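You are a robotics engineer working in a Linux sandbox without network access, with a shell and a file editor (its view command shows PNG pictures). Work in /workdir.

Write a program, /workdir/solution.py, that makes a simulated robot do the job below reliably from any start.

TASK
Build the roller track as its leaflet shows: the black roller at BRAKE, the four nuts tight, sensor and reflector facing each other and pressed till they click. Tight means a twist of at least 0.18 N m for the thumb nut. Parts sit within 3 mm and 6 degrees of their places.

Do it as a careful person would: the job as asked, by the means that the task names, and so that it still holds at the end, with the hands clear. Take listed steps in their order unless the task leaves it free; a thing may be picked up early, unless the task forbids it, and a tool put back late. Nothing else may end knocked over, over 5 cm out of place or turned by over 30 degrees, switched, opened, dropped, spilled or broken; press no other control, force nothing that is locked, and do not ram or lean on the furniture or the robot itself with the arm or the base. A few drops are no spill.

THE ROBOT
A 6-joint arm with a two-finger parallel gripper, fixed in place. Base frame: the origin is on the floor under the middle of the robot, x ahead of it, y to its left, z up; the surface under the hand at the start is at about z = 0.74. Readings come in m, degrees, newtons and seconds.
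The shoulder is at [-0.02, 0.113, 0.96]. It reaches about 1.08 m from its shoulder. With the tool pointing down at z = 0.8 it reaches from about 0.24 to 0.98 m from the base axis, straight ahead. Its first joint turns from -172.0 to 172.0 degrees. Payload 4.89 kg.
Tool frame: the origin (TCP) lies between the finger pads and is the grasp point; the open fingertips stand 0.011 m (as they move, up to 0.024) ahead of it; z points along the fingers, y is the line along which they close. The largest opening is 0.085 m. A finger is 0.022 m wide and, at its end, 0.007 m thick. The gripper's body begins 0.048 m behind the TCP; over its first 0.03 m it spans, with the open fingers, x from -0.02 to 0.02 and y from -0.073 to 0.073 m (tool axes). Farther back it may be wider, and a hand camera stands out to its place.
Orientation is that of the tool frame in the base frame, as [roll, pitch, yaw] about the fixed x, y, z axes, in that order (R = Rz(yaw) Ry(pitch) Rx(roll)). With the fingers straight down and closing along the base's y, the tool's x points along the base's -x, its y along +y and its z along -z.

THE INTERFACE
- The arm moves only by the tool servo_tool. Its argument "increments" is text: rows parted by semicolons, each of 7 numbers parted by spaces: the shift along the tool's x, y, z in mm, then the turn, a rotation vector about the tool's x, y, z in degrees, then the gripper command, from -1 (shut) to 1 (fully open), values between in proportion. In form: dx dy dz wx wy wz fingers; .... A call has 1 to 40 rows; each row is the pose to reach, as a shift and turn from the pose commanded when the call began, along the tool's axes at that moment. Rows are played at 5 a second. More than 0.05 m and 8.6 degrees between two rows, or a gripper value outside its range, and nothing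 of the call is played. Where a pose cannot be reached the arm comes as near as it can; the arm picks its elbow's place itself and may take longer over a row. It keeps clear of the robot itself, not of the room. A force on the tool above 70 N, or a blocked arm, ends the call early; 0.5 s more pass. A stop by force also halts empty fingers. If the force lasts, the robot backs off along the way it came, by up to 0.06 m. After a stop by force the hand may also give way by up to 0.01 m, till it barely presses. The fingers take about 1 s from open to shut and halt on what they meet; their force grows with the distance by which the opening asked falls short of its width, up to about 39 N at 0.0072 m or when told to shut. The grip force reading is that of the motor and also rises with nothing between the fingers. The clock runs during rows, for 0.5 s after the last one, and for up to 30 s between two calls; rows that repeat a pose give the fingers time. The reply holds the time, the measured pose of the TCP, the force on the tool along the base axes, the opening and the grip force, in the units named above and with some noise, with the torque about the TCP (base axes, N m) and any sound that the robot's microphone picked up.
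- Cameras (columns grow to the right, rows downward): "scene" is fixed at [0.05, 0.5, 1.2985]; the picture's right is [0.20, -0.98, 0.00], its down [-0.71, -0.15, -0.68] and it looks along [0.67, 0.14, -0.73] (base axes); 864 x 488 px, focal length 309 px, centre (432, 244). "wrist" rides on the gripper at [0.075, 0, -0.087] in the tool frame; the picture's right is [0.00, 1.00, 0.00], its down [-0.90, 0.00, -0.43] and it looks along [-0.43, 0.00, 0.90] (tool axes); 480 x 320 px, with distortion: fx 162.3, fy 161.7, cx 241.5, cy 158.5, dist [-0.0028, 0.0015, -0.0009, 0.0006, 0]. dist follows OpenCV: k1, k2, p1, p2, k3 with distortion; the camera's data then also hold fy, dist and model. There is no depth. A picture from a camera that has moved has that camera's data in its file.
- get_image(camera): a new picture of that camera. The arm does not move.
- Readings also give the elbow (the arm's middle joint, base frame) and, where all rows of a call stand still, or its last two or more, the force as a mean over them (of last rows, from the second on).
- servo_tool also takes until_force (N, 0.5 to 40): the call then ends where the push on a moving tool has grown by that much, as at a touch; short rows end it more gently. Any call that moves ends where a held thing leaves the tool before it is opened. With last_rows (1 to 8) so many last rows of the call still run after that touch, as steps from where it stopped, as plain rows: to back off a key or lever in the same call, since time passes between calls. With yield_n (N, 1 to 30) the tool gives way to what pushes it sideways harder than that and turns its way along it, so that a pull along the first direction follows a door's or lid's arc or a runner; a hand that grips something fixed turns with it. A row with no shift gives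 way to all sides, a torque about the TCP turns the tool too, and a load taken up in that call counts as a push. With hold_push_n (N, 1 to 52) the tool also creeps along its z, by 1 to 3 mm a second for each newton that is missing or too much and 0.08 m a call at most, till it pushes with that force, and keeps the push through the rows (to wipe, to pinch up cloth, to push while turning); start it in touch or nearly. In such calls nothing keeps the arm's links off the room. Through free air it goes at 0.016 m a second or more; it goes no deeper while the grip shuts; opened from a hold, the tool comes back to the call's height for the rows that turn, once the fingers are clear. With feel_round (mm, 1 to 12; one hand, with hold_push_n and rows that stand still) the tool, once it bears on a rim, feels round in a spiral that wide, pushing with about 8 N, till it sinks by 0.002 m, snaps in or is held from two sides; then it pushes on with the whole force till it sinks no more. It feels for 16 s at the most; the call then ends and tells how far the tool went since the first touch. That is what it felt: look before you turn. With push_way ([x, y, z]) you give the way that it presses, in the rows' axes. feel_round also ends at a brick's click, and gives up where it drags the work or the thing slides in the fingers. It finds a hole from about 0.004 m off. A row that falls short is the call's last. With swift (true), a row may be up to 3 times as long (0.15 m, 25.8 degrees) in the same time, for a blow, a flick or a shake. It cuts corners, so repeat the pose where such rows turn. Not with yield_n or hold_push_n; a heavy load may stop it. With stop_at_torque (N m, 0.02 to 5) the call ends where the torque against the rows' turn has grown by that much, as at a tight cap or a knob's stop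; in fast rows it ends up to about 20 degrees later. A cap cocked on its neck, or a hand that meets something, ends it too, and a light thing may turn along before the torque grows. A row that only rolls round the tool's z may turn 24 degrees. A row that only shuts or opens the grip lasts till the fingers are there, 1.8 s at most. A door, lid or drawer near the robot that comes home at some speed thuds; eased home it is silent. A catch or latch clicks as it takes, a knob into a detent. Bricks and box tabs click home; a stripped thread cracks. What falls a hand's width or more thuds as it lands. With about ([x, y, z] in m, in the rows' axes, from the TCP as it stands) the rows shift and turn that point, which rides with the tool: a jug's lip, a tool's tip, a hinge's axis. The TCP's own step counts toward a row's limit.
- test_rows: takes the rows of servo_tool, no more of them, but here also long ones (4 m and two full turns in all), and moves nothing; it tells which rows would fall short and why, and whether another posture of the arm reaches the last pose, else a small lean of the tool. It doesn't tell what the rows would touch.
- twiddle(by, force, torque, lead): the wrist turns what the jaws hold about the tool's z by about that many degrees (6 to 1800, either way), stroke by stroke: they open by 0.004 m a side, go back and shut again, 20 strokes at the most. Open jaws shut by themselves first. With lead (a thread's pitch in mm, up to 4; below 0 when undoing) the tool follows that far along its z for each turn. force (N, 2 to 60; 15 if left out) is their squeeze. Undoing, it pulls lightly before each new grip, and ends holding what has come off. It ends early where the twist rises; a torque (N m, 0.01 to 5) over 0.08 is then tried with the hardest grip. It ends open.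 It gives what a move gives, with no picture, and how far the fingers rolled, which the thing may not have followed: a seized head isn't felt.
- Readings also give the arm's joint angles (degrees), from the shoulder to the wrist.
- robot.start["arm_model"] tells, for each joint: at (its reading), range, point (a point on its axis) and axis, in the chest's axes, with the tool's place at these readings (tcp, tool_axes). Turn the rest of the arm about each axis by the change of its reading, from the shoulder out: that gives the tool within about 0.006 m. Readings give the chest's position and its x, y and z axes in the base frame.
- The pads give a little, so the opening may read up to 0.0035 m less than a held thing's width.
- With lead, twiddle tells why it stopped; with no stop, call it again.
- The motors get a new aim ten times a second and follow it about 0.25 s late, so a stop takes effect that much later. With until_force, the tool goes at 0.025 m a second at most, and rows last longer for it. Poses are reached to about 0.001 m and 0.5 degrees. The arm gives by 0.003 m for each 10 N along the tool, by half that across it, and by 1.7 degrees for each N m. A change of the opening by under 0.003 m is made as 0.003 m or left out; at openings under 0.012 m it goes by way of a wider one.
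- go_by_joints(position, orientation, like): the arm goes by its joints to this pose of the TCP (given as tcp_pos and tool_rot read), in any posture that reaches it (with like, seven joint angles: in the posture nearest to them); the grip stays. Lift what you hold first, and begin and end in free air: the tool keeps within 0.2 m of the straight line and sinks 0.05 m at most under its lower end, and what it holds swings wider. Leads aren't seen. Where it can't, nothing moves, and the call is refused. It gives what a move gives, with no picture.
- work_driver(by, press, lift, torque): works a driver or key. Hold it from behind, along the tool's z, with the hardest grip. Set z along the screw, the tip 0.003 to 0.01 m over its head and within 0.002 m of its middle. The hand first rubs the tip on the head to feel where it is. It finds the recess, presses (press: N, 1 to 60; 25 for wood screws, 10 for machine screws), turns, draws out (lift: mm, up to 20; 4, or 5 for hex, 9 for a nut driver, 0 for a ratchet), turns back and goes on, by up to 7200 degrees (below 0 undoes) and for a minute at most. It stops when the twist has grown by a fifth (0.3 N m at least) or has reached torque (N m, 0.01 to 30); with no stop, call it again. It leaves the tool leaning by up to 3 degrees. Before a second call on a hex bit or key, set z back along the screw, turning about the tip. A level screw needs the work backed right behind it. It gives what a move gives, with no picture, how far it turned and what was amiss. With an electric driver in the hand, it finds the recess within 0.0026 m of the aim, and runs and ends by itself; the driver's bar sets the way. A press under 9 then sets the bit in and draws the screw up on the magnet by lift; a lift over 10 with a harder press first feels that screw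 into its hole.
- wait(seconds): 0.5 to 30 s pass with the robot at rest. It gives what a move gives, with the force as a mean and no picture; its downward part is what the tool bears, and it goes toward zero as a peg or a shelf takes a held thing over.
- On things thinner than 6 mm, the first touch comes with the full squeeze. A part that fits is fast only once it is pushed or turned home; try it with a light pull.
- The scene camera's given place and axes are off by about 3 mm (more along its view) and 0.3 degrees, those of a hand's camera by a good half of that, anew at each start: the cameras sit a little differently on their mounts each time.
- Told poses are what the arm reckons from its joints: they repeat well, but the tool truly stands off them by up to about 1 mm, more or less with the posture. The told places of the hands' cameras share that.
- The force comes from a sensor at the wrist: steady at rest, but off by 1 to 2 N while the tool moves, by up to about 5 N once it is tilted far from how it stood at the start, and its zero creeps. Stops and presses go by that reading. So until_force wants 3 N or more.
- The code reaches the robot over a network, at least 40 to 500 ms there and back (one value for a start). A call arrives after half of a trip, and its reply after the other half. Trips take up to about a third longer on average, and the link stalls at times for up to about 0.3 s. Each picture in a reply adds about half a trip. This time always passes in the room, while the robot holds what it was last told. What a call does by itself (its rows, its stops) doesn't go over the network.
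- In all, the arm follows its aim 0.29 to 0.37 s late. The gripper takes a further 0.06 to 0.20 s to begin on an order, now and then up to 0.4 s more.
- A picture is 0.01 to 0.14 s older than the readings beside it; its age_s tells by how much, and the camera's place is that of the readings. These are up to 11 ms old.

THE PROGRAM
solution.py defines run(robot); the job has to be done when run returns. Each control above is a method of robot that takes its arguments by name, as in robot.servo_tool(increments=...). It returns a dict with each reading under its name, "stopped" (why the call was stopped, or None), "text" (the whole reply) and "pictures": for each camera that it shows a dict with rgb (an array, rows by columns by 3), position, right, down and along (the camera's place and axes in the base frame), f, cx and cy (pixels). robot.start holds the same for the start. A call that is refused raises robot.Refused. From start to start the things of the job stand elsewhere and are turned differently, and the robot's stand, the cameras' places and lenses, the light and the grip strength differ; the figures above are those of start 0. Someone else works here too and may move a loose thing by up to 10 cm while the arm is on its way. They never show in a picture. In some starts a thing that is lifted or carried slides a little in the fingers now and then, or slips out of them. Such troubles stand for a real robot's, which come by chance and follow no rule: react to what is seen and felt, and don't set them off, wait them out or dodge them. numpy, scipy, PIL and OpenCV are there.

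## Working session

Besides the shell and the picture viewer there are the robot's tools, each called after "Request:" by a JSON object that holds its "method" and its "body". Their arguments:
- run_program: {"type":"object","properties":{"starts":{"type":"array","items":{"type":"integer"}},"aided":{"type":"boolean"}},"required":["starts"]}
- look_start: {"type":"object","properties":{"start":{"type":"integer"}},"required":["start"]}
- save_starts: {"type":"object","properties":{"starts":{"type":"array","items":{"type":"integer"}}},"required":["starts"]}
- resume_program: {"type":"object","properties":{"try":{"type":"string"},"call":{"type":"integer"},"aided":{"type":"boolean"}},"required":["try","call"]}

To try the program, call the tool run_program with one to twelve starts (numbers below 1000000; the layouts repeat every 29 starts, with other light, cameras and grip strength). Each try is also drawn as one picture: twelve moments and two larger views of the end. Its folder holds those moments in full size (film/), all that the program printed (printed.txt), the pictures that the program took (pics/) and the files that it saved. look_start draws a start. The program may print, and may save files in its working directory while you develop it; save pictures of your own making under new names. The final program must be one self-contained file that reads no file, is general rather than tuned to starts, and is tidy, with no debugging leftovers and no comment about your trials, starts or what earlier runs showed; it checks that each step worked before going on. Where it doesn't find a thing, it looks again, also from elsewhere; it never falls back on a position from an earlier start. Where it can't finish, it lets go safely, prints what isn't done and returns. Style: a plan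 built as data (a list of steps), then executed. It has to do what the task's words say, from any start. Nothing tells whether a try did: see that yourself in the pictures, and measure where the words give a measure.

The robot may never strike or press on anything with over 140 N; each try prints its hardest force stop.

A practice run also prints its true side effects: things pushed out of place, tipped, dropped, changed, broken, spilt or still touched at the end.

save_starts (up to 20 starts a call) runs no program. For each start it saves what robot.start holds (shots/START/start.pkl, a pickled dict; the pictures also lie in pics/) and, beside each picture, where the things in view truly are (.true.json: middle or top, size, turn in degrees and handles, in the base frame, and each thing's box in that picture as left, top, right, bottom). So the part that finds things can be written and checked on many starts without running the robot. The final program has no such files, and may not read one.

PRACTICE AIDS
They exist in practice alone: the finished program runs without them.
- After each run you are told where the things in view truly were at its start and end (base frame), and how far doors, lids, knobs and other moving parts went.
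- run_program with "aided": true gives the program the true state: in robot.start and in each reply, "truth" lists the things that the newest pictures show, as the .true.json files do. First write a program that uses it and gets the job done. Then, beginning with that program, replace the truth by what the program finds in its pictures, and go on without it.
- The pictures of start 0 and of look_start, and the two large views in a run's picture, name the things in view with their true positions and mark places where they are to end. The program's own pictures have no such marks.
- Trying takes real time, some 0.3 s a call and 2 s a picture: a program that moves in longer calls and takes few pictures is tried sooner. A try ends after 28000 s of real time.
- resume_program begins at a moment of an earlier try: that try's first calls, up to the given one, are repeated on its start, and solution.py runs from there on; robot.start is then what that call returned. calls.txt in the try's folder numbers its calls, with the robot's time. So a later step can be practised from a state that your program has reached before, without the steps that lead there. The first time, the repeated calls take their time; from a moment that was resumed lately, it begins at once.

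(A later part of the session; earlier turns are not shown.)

View /workdir/dev/c.png

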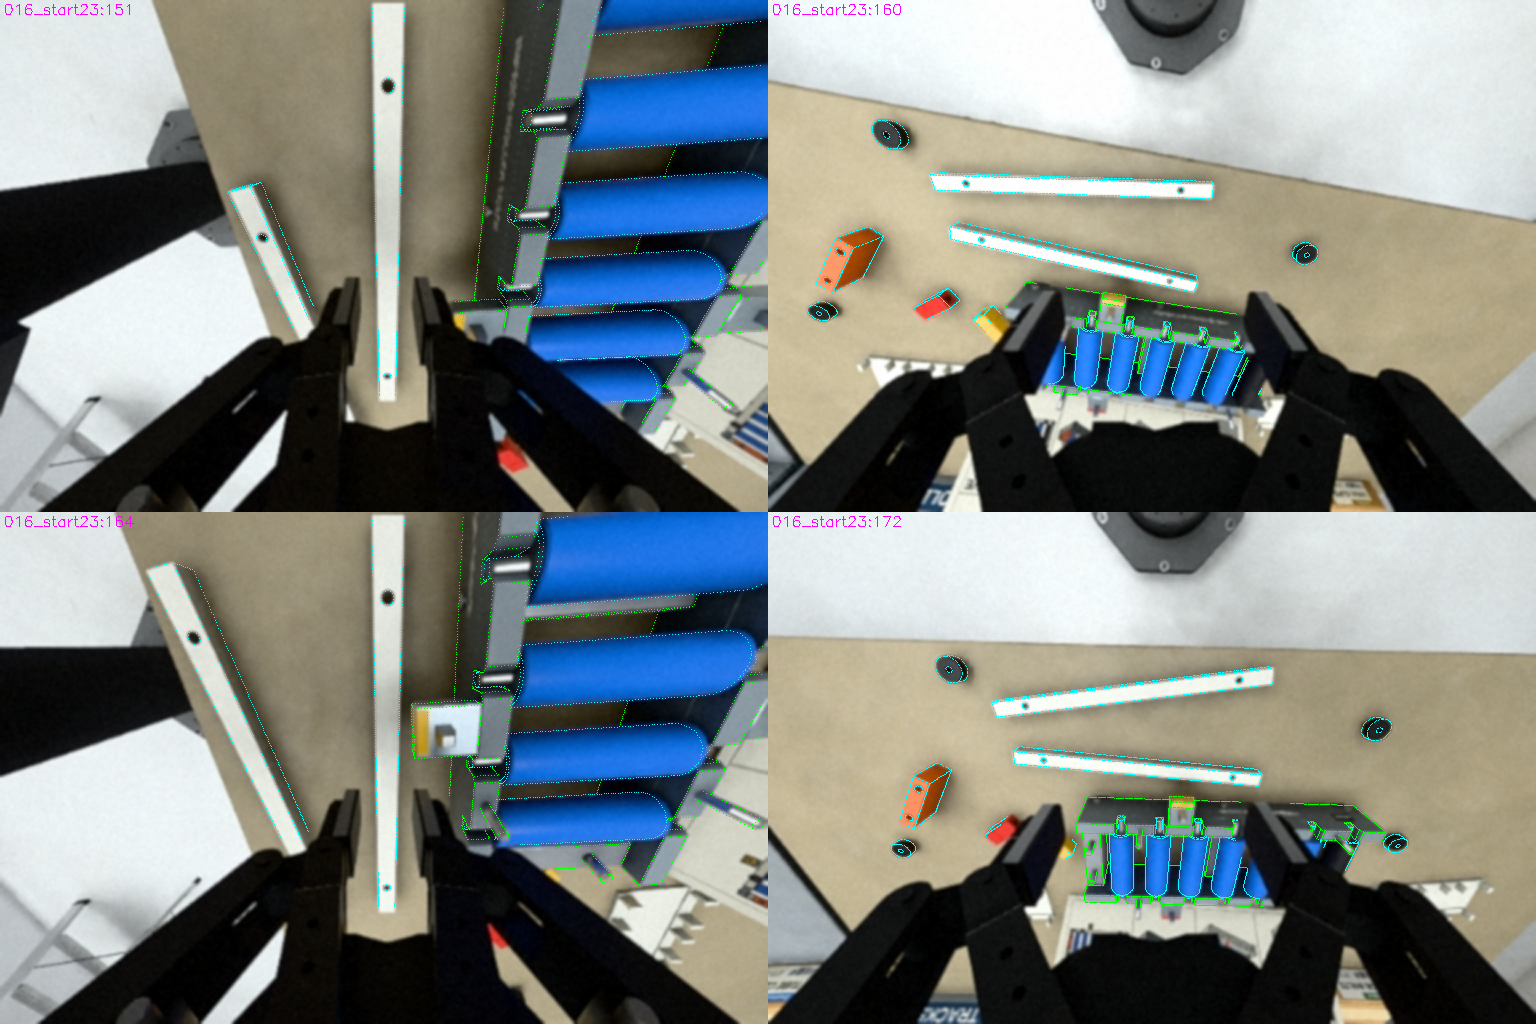

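```bash
cd /workdir; wc -l src/*.py; cat src/a_geom.py src/b_parts.py
```

```text
  172 src/a_geom.py
  198 src/b_parts.py
  326 src/c_see.py
  106 src/d_arm.py
  125 src/e_bench.py
  474 src/f_job.py
   68 src/z_debug.py
 1469 total
"""Builds the roller track of the leaflet: rollers, rails, nuts, end stop, reflector and sensor.

Lengths are in mm and angles in degrees. Things are found by their colour in the hand camera's
pictures and measured by fitting the edges of their models to the edges seen.
"""
from dataclasses import dataclass, field
from functools import cache
from heapq import heappop, heappush
from itertools import count, cycle, product

import cv2
import numpy as np
from scipy.optimize import minimize
from scipy.spatial import cKDTree
from scipy.spatial.transform import Rotation

X, Y, Z = np.eye(3)
TABLE_HEIGHT = 740.0


class Trouble(Exception):
    """Something didn't work; the step may be tried again."""


# ---------------------------------------------------------------------------------------------
# Geometry
# ---------------------------------------------------------------------------------------------

def turn(axis, degrees):
    return cv2.Rodrigues(np.radians(degrees) * np.asarray(axis, float))[0]


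def unit(v):
    v = np.asarray(v, float)
    return v / np.maximum(np.linalg.norm(v, axis=-1, keepdims=True), 1e-12)


def heading(v):
    return np.degrees(np.arctan2(v[1], v[0]))


def angle(a, b):
    return np.degrees(np.arccos(np.clip(unit(a) @ unit(b), -1, 1)))


def wrap(degrees):
    return (degrees + 180) % 360 - 180


def down(azimuth):
    """The tool pointing down, with its x (the camera's side) toward this azimuth."""
    return turn(Z, azimuth) @ np.diag([1.0, -1.0, -1.0])


class Pose:
    """A position p and a rotation R. Calling it carries points out of its own axes."""

    def __init__(self, p=(0, 0, 0), R=np.eye(3)):
        self.p, self.R = np.array(p, float), np.array(R, float)

    def __call__(self, points):
        return np.asarray(points, float) @ self.R.T + self.p

    def __mul__(self, other):
        return Pose(self(other.p), self.R @ other.R)

    def __add__(self, shift):
        return Pose(self.p + shift, self.R)

    @property
    def inv(self):
        return Pose(-self.R.T @ self.p, self.R.T)

    @property
    def six(self):
        """Shift and rotation vector."""
        return np.r_[self.p, Rotation.from_matrix(self.R).as_rotvec(degrees=True)]

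    @staticmethod
    def of(six):
        return Pose(six[:3], turn(six[3:], 1))

    def moved(self, six, axes=np.eye(3)):
        """Shifted along the given axes, and turned about them where it stands."""
        return Pose(self.p + axes @ six[:3], turn(axes @ six[3:], 1) @ self.R)


class Shape:
    """Convex solids, which hide and obstruct, and points on the edges that a camera can see."""

    SPACING = 1.5

    def __init__(self):
        self.solids, self.corners, self.rods, self.lines = [], [], [], []

    def line(self, a, b, face1, face2):
        a, b = np.asarray(a, float), np.asarray(b, float)
        n = max(1, round(np.linalg.norm(b - a) / self.SPACING))
        points = a + np.outer((np.arange(n) + 0.5) / n, b - a)
        self.lines.append(np.hstack([points, np.tile(np.r_[unit(b - a), face1, face2], (n, 1))]))
        return self

    def prism(self, outline, low, high, at=Pose(), solid=True, edges=True):
        """A counter-clockwise outline drawn out along z."""
        flat = np.c_[np.asarray(outline, float), np.zeros(len(outline))]
        sides = unit(np.cross(np.roll(flat, -1, 0) - flat, Z)) @ at.R.T
        bottom, top, up = at(flat + low * Z), at(flat + high * Z), at.R[:, 2]
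        if solid:
            normals = np.vstack([sides, up, -up])
            self.solids.append((normals, np.sum(normals * np.vstack([bottom, top[0], bottom[0]]), 1)))
            self.corners.append(np.vstack([bottom, top]))
        for i in range(len(flat) if edges else 0):
            self.line(bottom[i - 1], bottom[i], sides[i - 1], -up)
            self.line(top[i - 1], top[i], sides[i - 1], up)
            self.line(bottom[i], top[i], sides[i - 1], sides[i])
        return self

    def box(self, xs, ys, zs, **how):
        (x0, x1), (y0, y1) = sorted(xs), sorted(ys)
        return self.prism([(x0, y0), (x1, y0), (x1, y1), (x0, y1)], *zs, **how)

    def ring(self, radius, z, facing, at=Pose(), rim=False):
        """The mouth of a hole in a face, or the rim of a rod."""
        a = np.linspace(0, 2 * np.pi, max(12, round(2 * np.pi * radius / self.SPACING)), endpoint=False)
        out = np.c_[np.cos(a), np.sin(a), 0 * a]
        face = np.tile(facing * Z, (len(a), 1))
        directions = [np.cross(Z, out), face, out if rim else face]
        self.lines.append(np.hstack([at(radius * out + z * Z)] + [v @ at.R.T for v in directions]))
        return self

    def rod(self, radius, low, high, at=Pose(), rims=(-1, 1), edges=True):
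        a = np.linspace(0, 2 * np.pi, 16, endpoint=False)
        self.prism(radius * np.c_[np.cos(a), np.sin(a)], low, high, at, edges=False)
        if edges:
            heights = np.arange(low + self.SPACING / 2, high, self.SPACING)
            self.rods.append((at(np.outer(heights, Z)), at.R[:, 2], radius))
            for facing in rims:
                self.ring(radius, high if facing > 0 else low, facing, at, rim=True)
        return self

    def edges(self, eye):
        """Points on the edges that face the eye, and the edges' directions there."""
        rows = np.vstack(self.lines)
        sight = eye - rows[:, :3]
        rows = rows[(np.sum(sight * rows[:, 6:9], 1) > 0) | (np.sum(sight * rows[:, 9:], 1) > 0)]
        points, along = [rows[:, :3]], [rows[:, 3:6]]
        for middles, axis, radius in self.rods:
            out = eye - middles[0]
            out = out - axis * (out @ axis)
            c = min(radius / max(np.linalg.norm(out), 1e-6), 0.99)
            for side in (-1, 1):
                across = side * np.sqrt(1 - c * c) * np.cross(axis, unit(out))
                points.append(middles + radius * (c * unit(out) + across))
                along.append(np.tile(axis, (len(middles), 1)))
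        return np.vstack(points), np.vstack(along)

    def hides(self, eye, points, margin=-0.15):
        hidden = np.zeros(len(points), bool)
        for normals, offsets in self.solids:
            rate = normals @ (points - eye).T
            t = (offsets + margin - normals @ eye)[:, None] / np.where(np.abs(rate) < 1e-9, 1e-9, rate)
            enters, leaves = np.where(rate < 0, t, 0).max(0), np.where(rate >= 0, t, 1).min(0)
            hidden |= np.maximum(enters, 0) < np.minimum(leaves, 1)
        return hidden

    def distance(self, points):
        """How near the nearest of the points comes, up to 90 mm; below 0 inside."""
        corners = np.vstack(self.corners)
        points = points[np.all((points > corners.min(0) - 90) & (points < corners.max(0) + 90), 1)]
        return min((normals @ points.T - offsets[:, None]).max(0).min(initial=90) for normals, offsets in self.solids)


# ---------------------------------------------------------------------------------------------
# The parts. The frame's origin is on the table under its middle; its x points to the end stop
# and its y to the red bracket. A part's origin is its middle, with the axes it has when mounted.
# ---------------------------------------------------------------------------------------------

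SLOTS = [-146 + 46 * k for k in range(7)]          # the first is the one marked BRAKE
STUDS = list(product((-123, 107), (-60, 60)))
STUD_TOP, RAIL_TOP, PLATE_TOP = 88, 76, 60
PEG_X, PEG_Y, PEG_TOP = 61, 86, 74
PIN_X, PIN_TOP = 168, 64
ALONG_Y = Pose(R=turn(X, -90))
ON_TABLE = (30, 30, 0, 0, 0, 20)                   # how far a pose may be off, axis by axis
RELEASE = 6                                        # how much wider the fingers open at a seat
FINGERTIP = 23.7                                   # ahead of the TCP, with the fingers nearly shut


def frame_shape():
    shape = Shape()
    outline = [(-180, 4), (180, 4), (180, PLATE_TOP)]
    for x in SLOTS[::-1]:
        outline += [(x + 7.4, PLATE_TOP), (x + 4.5, 57), (x + 4.5, 43),
                    (x - 4.5, 43), (x - 4.5, 57), (x - 7.4, PLATE_TOP)]
    outline.append((-180, PLATE_TOP))
    for side in (-1, 1):
        plate = sorted((53 * side, 67 * side))
        shape.prism(outline, *plate, at=Pose(R=turn(X, 90)), solid=False)
        shape.box((-180, 180), plate, (4, 43), edges=False)
        for tooth in zip([-180] + [x + 4.5 for x in SLOTS], [x - 4.5 for x in SLOTS] + [180]):
            shape.box(tooth, plate, (42, PLATE_TOP - 1), edges=False)
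        shape.rod(3.8, 44, PIN_TOP - 1, Pose((PIN_X, 25 * side, 0)), rims=(1,))
        shape.box((PEG_X - 13.2, PEG_X + 13.2), (67 * side, 100 * side), (48.3, PLATE_TOP))
        shape.box((PEG_X - 4, PEG_X + 4), (PEG_Y * side - 4, PEG_Y * side + 4), (PLATE_TOP, PEG_TOP), edges=False)
        shape.line((PEG_X - 12, 93 * side, PLATE_TOP), (PEG_X + 12, 93 * side, PLATE_TOP), Z, Z)
    for x, y in STUDS:
        shape.rod(2.8, PLATE_TOP, STUD_TOP - 1.5, Pose((x, y, 0)), rims=(1,))
    for x, top in ((-165.2, 23), (0, 23.8), (PIN_X, 43.8)):
        shape.box((x - 10.9, x + 10.9), (-53, 53), (4, top))
    return shape


def drilled_bar(half, radius, holes):
    shape = Shape().box(*[(-h, h) for h in half])
    for hole, facing in product(holes, (-1, 1)):
        shape.ring(radius, facing * half[2], facing, Pose((*hole, 0)))
    return shape


@dataclass
class Grasp:
    tool: Pose          # in the part's axes
    width: float
    cost: float = 0.0


def grasp(contact, approach, closing, past, width, cost=0.0):
    """The pads meet the part round the contact point; the fingertips reach so far past it."""
    approach = unit(approach)
    axes = np.c_[np.cross(closing, approach), closing, approach]
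    return Grasp(Pose(np.asarray(contact, float) - (FINGERTIP - past) * approach, axes), width, cost)


def turning_grasps(half, closing, width, middle=(0, 0, 0)):
    """Grasps of a block over each face and slanting over each edge round the closing axis."""
    a, b = [axis for axis in (X, Y, Z) if not axis @ closing]
    found = []
    for sign_a, sign_b, slant, side in product((-1, 1), (-1, 1), (0, 35, 45, 55, 90), (-1, 1)):
        c, s = np.cos(np.radians(slant)), np.sin(np.radians(slant))
        inset = min(a @ half, b @ half, 11)
        contact = middle + sign_a * a * (a @ half - inset) * (slant < 90) + sign_b * b * (b @ half - inset) * (slant > 0)
        rooms = [(2 * (axis @ half) - inset - 2.5 - 11 * across) / ahead
                 for axis, ahead, across in ((a, c, s), (b, s, c)) if ahead > 0.1]
        found.append(grasp(contact, -sign_a * c * a - sign_b * s * b, side * closing, min(*rooms, 7), width))
    return found


@dataclass(eq=False)
class Kind:
    name: str
    colour: str
    shape: Shape
    rests: list = None              # the ways it can lie on the table, as poses over the table
    symmetries: list = None
    grasps: list = None             # those with which it can be mounted
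    turning: list = field(default_factory=list)     # those with which it can be turned over
    faces: list = None              # for each: points a mm apart, its normal, and the points' tints
    margin: float = 5.0             # between finger and part before the fingers shut
    clarity: float = 0.78           # the share of its edges that shows in a good picture
    play: tuple = (2, 1, 1, 0.1, 2, 0.5)            # how far it may be off in the fingers


def resting(shape, *rotations):
    return [Pose(-Z * (np.vstack(shape.corners) @ R.T)[:, 2].min(), R) for R in rotations]


def spins(axis, angles):
    return [Pose(R=turn(axis, a)) for a in angles]


def roller_kind(name, colour):
    shape = Shape().rod(15, -48.7, 48.7, ALONG_Y, rims=())
    for end in (-1, 1):
        shape.ring(15, 48.9 * end, -end, ALONG_Y).ring(14.2, 49.7 * end, end, ALONG_Y).ring(12, 50 * end, end, ALONG_Y)
        shape.rod(3.9, *sorted((51 * end, 66 * end)), ALONG_Y, rims=(end,))
    grasps = [grasp((0, -shift, 0), turn(X, lean) @ -Z, X, past, 30, cost=(10 - past) + shift / 2)
              for lean in (0, -8, -15, -21, -27, 10) for past, shift in ((10, 0), (7.5, 0), (5.5, 0), (7, 6))]
    symmetries = [a * b for a in spins(Z, (0, 180)) for b in spins(Y, (0, -8, 8, -15, 15))]
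    return Kind(name, colour, shape, [Pose(21 * Z)], symmetries, grasps, margin=6)


def rail_kind():
    shape = drilled_bar((150, 8, 8), 3.4, [(-115, 0), (115, 0)])
    grasps = [grasp((x, 0, 0), -Z, -Y, 5, 16, cost) for x, cost in ((18, 0), (35, 8))]
    return Kind("guide rail", "white", shape, resting(shape, np.eye(3)), spins(Z, (0, 180)), grasps,
                clarity=0.86)


def nut_kind():
    shape = Shape().rod(12.9, -2, 7.2).rod(7, -7.4, -1, edges=False).ring(3, 7.2, 1)
    grasps = [grasp((0, 0, 2.5), turn(Y, lean) @ -Z, Y, 6.5 - abs(lean) / 8, 26) for lean in (0, 10, -10, 20, -20)]
    return Kind("thumb nut", "dark", shape, resting(shape, np.eye(3)), spins(Z, range(0, 360, 15)),
                grasps[:1], grasps[1:], clarity=0.55, play=(2, 0.5, 0.6, 0, 0, 0))


def stop_kind():
    half = np.array([9, 40, 18])
    shape = drilled_bar(half, 4.4, [(0, -25), (0, 25)])
    grasps = [grasp((0, 0, 6), turn(X, lean) @ -Z, X, 8, 18) for lean in (0, -10, -20, 10, 20)]
    return Kind("end stop", "orange", shape, resting(shape, np.eye(3)), spins(Z, (0, 180)), grasps)


def optic_kind(name, colour, window):
    """Sensor and reflector: a block with a socket below, an arrow on top and a window toward y."""
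    half = np.array([11, 9, 22])
    shape = Shape().box(*[(-h, h) for h in half])
    if window == "lens":
        shape.rod(8, 8, 13, Pose((0, 0, 11)) * ALONG_Y, edges=False)
    else:
        shape.box((-9, 9), (8, 11.5), (0, 20), edges=False)
    depth = np.vstack(shape.corners)[:, 1].max()
    faces = []
    for axis, side in product((X, Y, Z), (-1, 1)):
        x, y, z = np.array(list(product(*[[side * h] if a else np.arange(2 - h, h - 1) for a, h in zip(axis, half)]))).T
        pane = (y == 9) & (np.hypot(x, z - 11) < 8 if window == "lens" else z >= 0)
        arrow, socket = (z == 22) & (y > -6) & (abs(x) < (6 - y) * 0.55), (z == -22) & (abs(x) < 5) & (abs(y) < 5)
        points = np.c_[x, np.where(pane, depth, y), z]
        blur = np.exp(-np.sum((points[:, None] - points) ** 2, 2) / 4.5)
        faces.append((points, side * axis, blur @ np.select([pane, arrow, socket], [0.2, 0, 0.45], 1) / blur.sum(1)))
    rests = resting(shape, np.eye(3), *[turn(X, 90) @ turn(Z, a) for a in (0, 90, 180, 270)], turn(X, 180))
    grasps = [grasp((0, 0, 11), -Z, side * X, 11, 22) for side in (-1, 1)]
    turning = (turning_grasps(half, X, 22) + turning_grasps(half, Y, 9 + depth, (0, (depth - 9) / 2, 0)))
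    return Kind(name, colour, shape, rests, [Pose()], grasps, turning, faces, margin=7)


SEAM = np.array([(*side * half * axis + along * np.cross(Z, axis) - 6 * Z, *side * axis)
                 for axis, half in ((X, 11), (Y, 9)) for side in (-1, 1) for along in range(-7, 8)])
FRAME = frame_shape()
BLUE_ROLLER, BLACK_ROLLER = roller_kind("blue roller", "blue"), roller_kind("black roller", "dark")
RAIL, NUT, END_STOP = rail_kind(), nut_kind(), stop_kind()
SENSOR, REFLECTOR = optic_kind("sensor", "yellow", "lens"), optic_kind("reflector", "red", "mirror")
TRACK = Kind("frame", None, FRAME)
CRADLE = Kind("cradle", None, Shape().box((-25, 25), (-48, 48), (-20, 0)))
LEAFLET = Kind("leaflet", None, Shape().prism([(135, 0), (260, 0), (260, 300), (215, 300)], -215, 215,
                                              Pose(R=np.c_[Y, Z, X])))
ROLLERS = [BLUE_ROLLER, BLACK_ROLLER]
KINDS = [*ROLLERS, RAIL, NUT, END_STOP, SENSOR, REFLECTOR]


@dataclass(eq=False)
class Thing:
    kind: Kind
    pose: Pose
    score: float = 0.0
    seen_from: float = np.inf       # the camera's distance; more, if only a part of it showed
    sure: bool = False              # whether it is known which way round it lies


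def hand_boxes(opening):
    """Boxes round fingers, links, body, wrist and camera: (xs, ys, zs) in the tool's axes."""
    h = opening / 2
    tip = FINGERTIP - 57.2 * (1 - np.sqrt(1 - (opening / 114.3 - 0.11) ** 2))
    boxes = []
    for side in (-1, 1):
        boxes += [((-11, 11), (side * h, side * (h + 7)), (tip - 38, tip)),
                  ((-12, 12), (side * (h + 2), side * (h + 12)), (tip - 46, tip - 5)),
                  ((-13, 13), (side * h, side * (h + 28)), (tip - 56, tip - 44))]
    wide = 58 + opening / 6
    return boxes + [((-20, 20), (-wide, wide), (-80, -52)), ((-40, 40), (-45, 45), (-150, -70)),
                    ((-55, 55), (-55, 55), (-290, -150)), ((55, 100), (-22, 22), (-120, -74))]


@cache
def hand_points(opening):
    """Points spread through the hand, in the tool's axes."""
    grids = [np.meshgrid(*[np.linspace(*span, 2 + int(abs(span[1] - span[0]) / (7 if i < 6 else 20))) for span in box])
             for i, box in enumerate(hand_boxes(opening))]
    return np.vstack([np.stack(grid, -1).reshape(-1, 3) for grid in grids])
```

```bash
cd /workdir; cat src/f_job.py
```

```text
# ---------------------------------------------------------------------------------------------
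# Building
# ---------------------------------------------------------------------------------------------

RETRIES = 5


@dataclass(eq=False)
class Seat:
    kind: Kind
    pose: Pose          # in the frame's axes
    entry: float        # how far above its seat the part first meets the frame
    catch: float = 0.0  # how far above its seat it rests till it is fastened


class Builder:
    HOVER = 70

    def __init__(self, robot):
        self.arm = Arm(robot)
        self.bench = Bench(self.arm)
        self.outlooks = cycle((swing, y, distance) for swing in (0, 45, -45)
                              for y, distance in ((-70, 420), (-250, 340), (50, 340)))
        self.taken_at = None    # the tool's pose where it took the held part
        self.begun = None       # the seat for which a part was last taken
        self.awkward = []       # places where a part couldn't be got at

    # Getting about

    def travel(self, goal):
        """Up, across and down. Wide turns are made away from the leaflet."""
        arm, bench = self.arm, self.bench
        change = np.linalg.norm((arm.pose.inv * goal).six.reshape(2, 3), axis=1)
        stops = []
        if np.hypot(*(goal.p - arm.pose.p)[:2]) > 25 or change[1] > 20:
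            hang = FINGERTIP + (0 if bench.held is None else 22)
            stops = [pose + max(bench.table + 118 + hang - pose.p[2], 0) * Z for pose in (arm.pose, goal)]
            if change[1] > 35:
                stops[1:1] = [pose + bench.front.R[:, 1] * min(-40 - bench.front.inv(pose.p)[1], 0) for pose in stops]
        arm.move(*map(arm.drawn_in, stops + [goal]))

    def look_at(self, target, distance, azimuth=None, tilt=0):
        """Goes where the target shows in the middle of the picture, as far as the arm reaches."""
        azimuth = heading(self.arm.shoulder - target) if azimuth is None else azimuth
        pose = self.arm.drawn_in(self.bench.facing(target, azimuth, distance, tilt))
        while self.bench.clearance(pose, self.arm.opening, self.bench.obstacles()) < 20:
            pose = self.arm.drawn_in(pose + 15 * Z)
        self.travel(pose)

    # The frame

    def find_frame(self):
        arm, bench = self.arm, self.bench
        foot, ahead = np.r_[arm.shoulder[:2], bench.table], heading(arm.pose.p - arm.shoulder)
        for swing in (0, 40, -40, 80, -80):
            target = foot + turn(Z, ahead + swing) @ (720, 0, 0)
            for _ in range(2):
                arm.move(arm.drawn_in(bench.facing(target, heading(foot - target), 520, 8)))
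                view = bench.picture()
                guess = frame_guess(view, bench.table)
                if guess is None:
                    break
                target = guess.p
            else:
                parts = [Thing(seat.kind, place) for seat, place in bench.mounted.items()]
                fits = [fit([view], FRAME, guess * half, ON_TABLE, reaches=(5, 4, 3, 3, 2, 2), attached=parts)
                        for half in spins(Z, (0, 180))]
                pose, agreement, _ = max(fits, key=lambda found: found[1])
                if agreement > 0.65:
                    bench.frame = pose
                    if bench.front is None:
                        bench.front = pose * Pose(R=turn(Z, 0 if pose.R[:, 1] @ (pose.p - foot) > 0 else 180))
                        bench.fixtures.append(Thing(LEAFLET, bench.front))
                    return
        raise Trouble("the frame isn't to be seen")

    def calibrate(self):
        """Looks at the frame from several sides, which shows how the camera sits on the hand."""
        bench, views = self.bench, []
        for swing, distance, tilt in ((0, 400, 20), (-85, 250, 0), (-35, 230, -15), (35, 240, 22), (85, 250, 0)):
            self.look_at(bench.front((0, -15, 45)), distance, bench.toward_robot() + swing, tilt)
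            views.append(bench.picture())
            views[-1].mask_hand(views[-1].tool, self.arm.width, 8)
        pose, agreement, mount = fit(views, FRAME, bench.frame, (9, 9, 0.2, 0.04, 0.04, 3), mount=bench.mount,
                                     reaches=(6, 5, 4, 3, 2, 2, 1.5, 1.5))
        if agreement < 0.7:
            raise Trouble("the pictures of the frame don't agree")
        bench.mount, bench.table = mount, pose.p[2]
        bench.frame = Pose(pose.p, turn(Z, heading(pose.R[:, 0])))

    def survey(self):
        """Looks over the table, each time from elsewhere."""
        swing, y, distance = next(self.outlooks)
        for x in (-330, 0, 330):
            self.look_at(self.bench.front((x, y, 0)), distance, self.bench.toward_robot() + swing, 10)
            self.bench.observe()

    def draw_frame_near(self):
        """Slides the frame toward the robot if a stud or peg is out of the upright hand's reach."""
        arm, bench = self.arm, self.bench
        inward = unit((arm.shoulder - bench.frame.p) * (1, 1, 0))
        farthest = [(x, y, STUD_TOP + 45) for x, y in STUDS] + [(PEG_X, y, PEG_TOP + 60) for y in (-PEG_Y, PEG_Y)]
        excess = max(arm.posture(Pose(p, down(0)))[0] for p in bench.frame(farthest)) - arm.STRETCH
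        if excess < 0:
            return
        bar = Pose(bench.frame((0, 0, 33)), down(bench.toward_robot()))
        arm.opening = 45
        self.travel(bar + 90 * Z)
        if arm.touch(bar, step=5):
            raise Trouble("the hand met something over the frame's middle bar")
        arm.fingers(0)
        if abs(arm.width - 21) > 4:
            raise Trouble("the fingers missed the frame's middle bar")
        pull = min(excess + 6, 42)
        arm.through(arm.pose + (pull + 3) * inward, arm.pose + pull * inward, step=3)
        bench.frame = bench.frame + (arm.pose.p - bar.p) * (1, 1, 0)
        self.let_go(45)
        self.look_at(bench.frame((0, 0, 45)), 260)
        if not bench.measure_frame(bench.picture()):
            raise Trouble("the frame isn't where it was drawn")

    # Finding a part

    def effort(self, thing):
        setbacks = sum(np.linalg.norm(thing.pose.p - place) < 20 for place in self.awkward)
        return 1000 * setbacks + np.linalg.norm(thing.pose.p - self.bench.frame.p) - 400 * thing.score

    def look_anew(self, thing):
        """Forgets what lies round a part that can't be got at, and looks there again."""
        bench = self.bench
        self.awkward.append(thing.pose.p)
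        self.look_at(thing.pose.p, 210, bench.toward_robot() + 35 * (len(self.awkward) % 3 - 1))
        bench.loose = [other for other in bench.loose if np.linalg.norm(other.pose.p - thing.pose.p) > 80]
        bench.observe()

    def find(self, kind):
        """A loose part of this kind, seen from near by."""
        bench = self.bench
        for _ in range(7):
            known = [thing for thing in bench.loose if thing.kind is kind]
            if not known:
                self.survey()
                continue
            thing = min(known, key=self.effort)
            if kind.faces and not thing.sure:
                self.study(thing)
            if thing in bench.loose:
                return thing
        raise Trouble(f"no {kind.name} is to be seen")

    def study(self, thing):
        """Looks at a sensor or reflector from several sides till it is clear how it lies."""
        arm, bench, views = self.arm, self.bench, []
        lengthwise = heading(thing.pose.R[:, 2 if abs(thing.pose.R[2, 2]) < 0.5 else 0])
        outward = heading(thing.pose.p - arm.shoulder)
        sides = [lengthwise + swing for swing in (35, 215, -35, 145) if abs(wrap(lengthwise + swing - outward)) > 32]
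        arm.opening = 70
        if thing.seen_from > 260:
            bench.loose.remove(thing)
        for azimuth in sides:
            self.look_at(thing.pose.p, 185, azimuth, -18)
            views.append(bench.observe())
            if thing not in bench.loose:
                return
            best, second = attitudes(views, thing, bench.table)
            if len(views) > 1 and best.score > second.score + 35:
                break
        thing.pose, thing.sure = best.pose, True

    def stations(self, kind):
        """The ways in which a part can lie on a patch of bare table before the frame."""
        bench = self.bench
        self.look_at(bench.front((0, -200, 0)), 380, bench.toward_robot(), 15)
        view = bench.observe()
        patch = np.array([(x, y, 0) for x, y in product(range(-45, 46, 9), repeat=2)])
        spots = bench.front([(x, y, 0) for x, y in product(range(-260, 261, 20), range(-300, -130, 20))])

        def merit(spot):
            room = min(thing.kind.shape.distance(thing.pose.inv([spot + 20 * Z])) for thing in bench.obstacles())
            bare = view.at(view.colours["table"] & view.free, spot + patch).mean()
            return 600 * bare + room - 0.1 * np.linalg.norm(spot - bench.front((0, -220, 0)))

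        spot = np.r_[max(spots, key=merit)[:2], bench.table]
        return [Pose(spot, turn(Z, yaw)) * rest for rest in kind.rests for yaw in range(0, 360, 30)]

    # Choosing grasps

    def hold_cost(self, tool, opening, obstacles):
        """How tight and awkward it is to come and go with the tool in this pose."""
        poses = [tool * Pose(-back * Z) for back in (0, 22, self.HOVER)]
        if not self.arm.reaches(tool + 26 * Z, *poses[:2]):
            return np.inf
        room = min(self.bench.clearance(pose, opening, obstacles) for pose in poses)
        return np.inf if room < 0.5 else 4 * max(4 - room, 0) + abs(self.arm.posture(tool)[1] - 20) / 30

    def route(self, thing, seat, stations=()):
        """The cheapest way to the seat, as (pose, grasp) for each taking and each putting. If no
        grasp fits both ends, the part is put down at stations on the way."""
        kind, obstacles = thing.kind, self.bench.obstacles(but=thing)
        seats = [self.bench.frame * seat.pose * symmetry for symmetry in kind.symmetries]
        grasps = kind.grasps + (kind.turning if stations else [])
        queue, done, order = [], set(), count()

        def offer(cost, chain, poses, grasps):
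            for pose, grasp in product(poses, grasps):
                lean = angle(pose.R @ grasp.tool.R[:, 2], -Z)
                if lean < 58:
                    heappush(queue, (cost + grasp.cost + lean * lean / 150, next(order), False, chain + [(pose, grasp)]))

        offer(0, [], [thing.pose * symmetry for symmetry in kind.symmetries], grasps)
        while queue:
            cost, _, checked, chain = heappop(queue)
            (pose, grasp), holding = chain[-1], len(chain) % 2
            state = id(grasp if holding else pose)
            if state in done or cost == np.inf:
                continue
            if not checked:
                opening = grasp.width + (RELEASE if pose in seats else 2 * kind.margin)
                heappush(queue, (cost + self.hold_cost(pose * grasp.tool, opening, obstacles), next(order), True, chain))
                continue
            done.add(state)
            if pose in seats:
                return chain
            if holding:
                offer(cost, chain, seats if grasp in kind.grasps else [], [grasp])
                offer(cost + 40, chain, stations, [grasp])
            else:
                offer(cost, chain, [pose], grasps)
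        return None

    # Taking and putting

    def take(self, thing, pose, grasp):
        """Picks the part up, if it is still there; tells whether it was."""
        arm, bench, name = self.arm, self.bench, thing.kind.name
        relative = thing.pose.inv * pose * grasp.tool
        arm.opening = grasp.width + 2 * thing.kind.margin
        for _ in range(3):
            aim = thing.pose * relative
            self.travel(aim * Pose(-self.HOVER * Z))
            bench.observe()
            if thing not in bench.loose:
                return False
            if np.abs((aim.inv * thing.pose * relative).six).max() < 6:
                break
        aim = thing.pose * relative
        arm.move(arm.drawn_in(aim * Pose(-45 * Z)), step=10)
        if arm.touch(aim * Pose(-12 * Z), step=4) or arm.touch(aim):
            raise Trouble(f"the fingers met something at the {name}")
        arm.fingers(0)
        bench.loose.remove(thing)
        if not -7 < arm.width - grasp.width < 3:
            arm.fingers(max(grasp.width, arm.width) + 2 * thing.kind.margin)
            raise Trouble(f"the fingers missed the {name}")
        bench.held, bench.grasp, self.taken_at = Thing(thing.kind, grasp.tool.inv), grasp, aim
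        if thing.kind in ROLLERS and thing.pose.p[2] > bench.table + 18 and not bench.cradle_under(thing):
            bench.fixtures.append(Thing(CRADLE, thing.pose))
        arm.move(aim + 20 * Z, arm.drawn_in(aim * Pose(-30 * Z) + 20 * Z), step=8)
        self.look_in_hand()
        return True

    def look_in_hand(self):
        bench = self.bench
        view = bench.picture()
        if bench.measure_held(view) < bench.held.kind.clarity - 0.27:
            raise Trouble(f"the {bench.held.kind.name} sits badly in the fingers")
        return view

    def hover(self, place, height):
        """Brings the held part over a place in the frame's axes, and returns the tool's pose there."""
        bench = self.bench
        for _ in range(4):
            aim = bench.frame * place * bench.held.pose.inv
            self.travel(aim + height * Z)
            if not bench.measure_frame(self.look_in_hand()):
                raise Trouble("the frame isn't where it was")
            better = bench.frame * place * bench.held.pose.inv
            if not self.arm.reaches(better + -8 * Z):
                raise Trouble(f"the {bench.held.kind.name} has slid too far in the fingers")
            if np.abs((aim.inv * better).six).max() < 2.5:
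                break
        return better

    def let_go(self, opening):
        arm = self.arm
        arm.fingers(opening)
        self.bench.held = None
        arm.move(arm.pose * Pose(-25 * Z), arm.drawn_in(arm.pose * Pose(-self.HOVER * Z)), step=10)

    def put_down(self, pose):
        """Sets the held part down on the table."""
        arm, bench, kind = self.arm, self.bench, self.bench.held.kind
        self.travel(pose * bench.held.pose.inv + 25 * Z)
        self.look_in_hand()
        aim = pose * bench.held.pose.inv
        arm.move(aim + 12 * Z, step=5)
        arm.touch(aim + -8 * Z, force=4, step=1)
        self.let_go(arm.width + 2 * kind.margin)
        bench.loose.append(Thing(kind, pose, seen_from=250))

    def insert(self, seat, place):
        """Lowers the held part into its seat. Where it sticks, it is lifted and measured anew."""
        arm = self.arm
        for attempt in range(3):
            aim = self.hover(place, seat.entry + 16)
            rest = aim.p[2] + seat.catch
            for height in (9, 5.5, 3):
                arm.move(aim + (seat.entry + height) * Z, step=3)
            arm.touch(aim + (seat.catch - 2.5) * Z, step=1.5)
            if arm.pose.p[2] > rest + 3 and (attempt or seat.kind not in ROLLERS):
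                arm.feel_round()
                arm.touch(arm.pose + (rest - 2.5 - arm.pose.p[2]) * Z, step=1.5)
            if arm.pose.p[2] < rest + 3:
                return
            arm.move(arm.pose + (aim.p[2] + seat.entry + 16 - arm.pose.p[2]) * Z, step=3)
        raise Trouble(f"the {seat.kind.name} doesn't go home")

    # The steps of the leaflet

    def check(self, seat, lift=0.0, glance=True):
        """Whether the part is in its seat, or so far above it. A glance needs no move."""
        bench, place = self.bench, seat.pose + lift * Z
        bench.mounted[seat] = place
        for swing in (None, 0, 60) if glance else (0, 60):
            if swing is not None:
                self.arm.opening = 85
                self.look_at(bench.frame(place.p), 210, bench.toward_robot() + swing)
            view = bench.picture()
            if bench.measure_frame(view) and bench.shows(view, seat, place):
                return True
        del bench.mounted[seat]
        return False

    def fetch(self, seat):
        """Gets a part into the hand, held as its seat needs it. Returns its place in the frame's axes."""
        for _ in range(8):
            thing = self.find(seat.kind)
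            chain = self.route(thing, seat) or self.route(thing, seat, self.stations(seat.kind))
            if chain is None:
                self.look_anew(thing)
            elif self.take(thing, *chain[0]):
                if len(chain) == 2:
                    return self.bench.frame.inv * chain[1][0]
                self.put_down(chain[1][0])
        raise Trouble(f"the {seat.kind.name} can't be got at")

    def mount(self, seat):
        arm = self.arm
        if self.begun is seat and self.check(seat, seat.catch, glance=False):
            return
        place = self.fetch(seat)
        self.begun, arm.snapped = seat, False
        self.insert(seat, place)
        if seat.kind is NUT:
            arm.twiddle(420)
        self.let_go(arm.width + RELEASE)
        if not self.check(seat, seat.catch):
            raise Trouble(f"the {seat.kind.name} isn't in its seat")

    def come_down(self, seat, opening, height):
        """Lowers the empty hand over a seat till its fingertips are at this height or touch."""
        arm, bench = self.arm, self.bench
        place = Pose([*seat.pose.p[:2], height + FINGERTIP], bench.frame.R.T @ down(bench.toward_robot()))
        self.travel(bench.frame * place + 50 * Z)
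        if not bench.measure_frame(bench.picture()):
            raise Trouble("the frame isn't where it was")
        arm.fingers(opening)
        for above in (24, 18):
            arm.move(arm.drawn_in(bench.frame * place + above * Z), step=8)
        return arm.touch(bench.frame * place, step=1.5)

    def tighten(self, seat):
        arm = self.arm
        if self.come_down(seat, 38, RAIL_TOP + 3.5):
            raise Trouble("the fingers met something at the nut")
        for _ in range(6):
            stopped = arm.twiddle(1800)
            if stopped:
                break
        self.let_go(44)
        if "torque asked" not in (stopped or ""):
            raise Trouble(stopped or "the nut doesn't get tight")
        if not self.check(seat):
            raise Trouble("the nut is tight, but not down on the rail")

    def press(self, seat):
        """Presses on the part's top with shut fingers, harder and harder till it clicks."""
        arm = self.arm
        if not self.come_down(seat, 0, seat.pose.p[2] + 18):
            raise Trouble(f"the fingers don't find the {seat.kind.name}")
        touched, free, depth = arm.pose, arm.reply["force"][2], 0
        while not arm.snapped and arm.reply["force"][2] - free < 45 and depth < 20:
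            arm.play([arm.pose + -shift * Z for shift in (0.7, 1.4, 2, 2)])
            depth += 2
        arm.play([arm.pose + shift * Z for shift in np.linspace(0, depth + 4, 5)])
        arm.move(touched + 8 * Z, step=4)
        self.let_go(40)
        if not arm.snapped:
            raise Trouble(f"the {seat.kind.name} doesn't click")
        if not self.check(seat):
            raise Trouble(f"the {seat.kind.name} isn't down on its bracket")

    def withdraw(self):
        self.arm.opening = 85
        self.look_at(self.bench.front((0, -60, 45)), 380, self.bench.toward_robot())

    # When something goes wrong

    def back_off(self):
        """Gets the hand clear and empty; a held part goes back to where it lay."""
        arm, bench = self.arm, self.bench
        arm.play([arm.pose])
        if arm.width < 5:
            bench.held = None
        if bench.held:
            arm.move(arm.drawn_in(arm.pose + 50 * Z), step=8)
            self.travel(self.taken_at + 35 * Z)
            arm.touch(self.taken_at, force=4, step=1.5)
            self.let_go(arm.width + 2 * bench.held.kind.margin)
        else:
            self.let_go(max(arm.opening, arm.width + RELEASE))

    def recover(self):
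        """Backs off, and looks what has become of the parts and the frame."""
        arm, bench = self.arm, self.bench
        self.back_off()
        if bench.front is None:
            return
        arm.opening = 85
        self.look_at(np.r_[arm.pose.p[:2], bench.table], 330)
        bench.observe()
        self.look_at(bench.frame((0, 0, 45)), 330, bench.toward_robot())
        if not bench.measure_frame(bench.picture()):
            self.find_frame()


def plan():
    """The steps in the leaflet's order: a name, what does it, and at which seat."""
    steps = [("find the frame", Builder.find_frame), ("calibrate the camera", Builder.calibrate),
             ("find the parts", Builder.survey), ("bring the frame within reach", Builder.draw_frame_near)]
    for i, x in enumerate(SLOTS):
        name, kind = (f"blue roller {i}", BLUE_ROLLER) if i else ("black roller at BRAKE", BLACK_ROLLER)
        steps.append((f"lay in the {name}", Builder.mount, Seat(kind, Pose((x, 0, 46.7)), 17)))
    for i, y in enumerate((60, -60), 1):
        steps.append((f"put on guide rail {i}", Builder.mount, Seat(RAIL, Pose((-8, y, 68)), 28)))
    for i, (x, y) in enumerate(STUDS, 1):
        seat = Seat(NUT, Pose((x, y, RAIL_TOP + 7.4)), 12, catch=6)
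        steps += [(f"start thumb nut {i}", Builder.mount, seat), (f"tighten thumb nut {i}", Builder.tighten, seat)]
    steps.append(("put on the end stop", Builder.mount, Seat(END_STOP, Pose((PIN_X, 0, 62)), 20)))
    for kind, y, yaw in ((REFLECTOR, PEG_Y, 180), (SENSOR, -PEG_Y, 0)):
        seat = Seat(kind, Pose((PEG_X, y, 82), turn(Z, yaw)), 14, catch=1.3)
        steps += [(f"put on the {kind.name}", Builder.mount, seat), (f"click the {kind.name} home", Builder.press, seat)]
    return steps + [("clear the hand", Builder.withdraw)]


def run(robot):
    builder, steps = Builder(robot), plan()

    def works(name, *actions):
        try:
            for action, *arguments in actions:
                action(builder, *arguments)
        except (Trouble, robot.Refused) as trouble:
            print(f"{name}: {trouble}"[:80])
            return False
        return True

    for i, (name, *action) in enumerate(steps):
        log("==", name)  #D
        if not (works(name, action) or any(works(name, [Builder.recover], action) for _ in range(RETRIES))):
            works("let go", [Builder.back_off])
            print("Not done:", ", ".join(step[0] for step in steps[i:])[:60])
            return
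    print("The roller track is built.")
```

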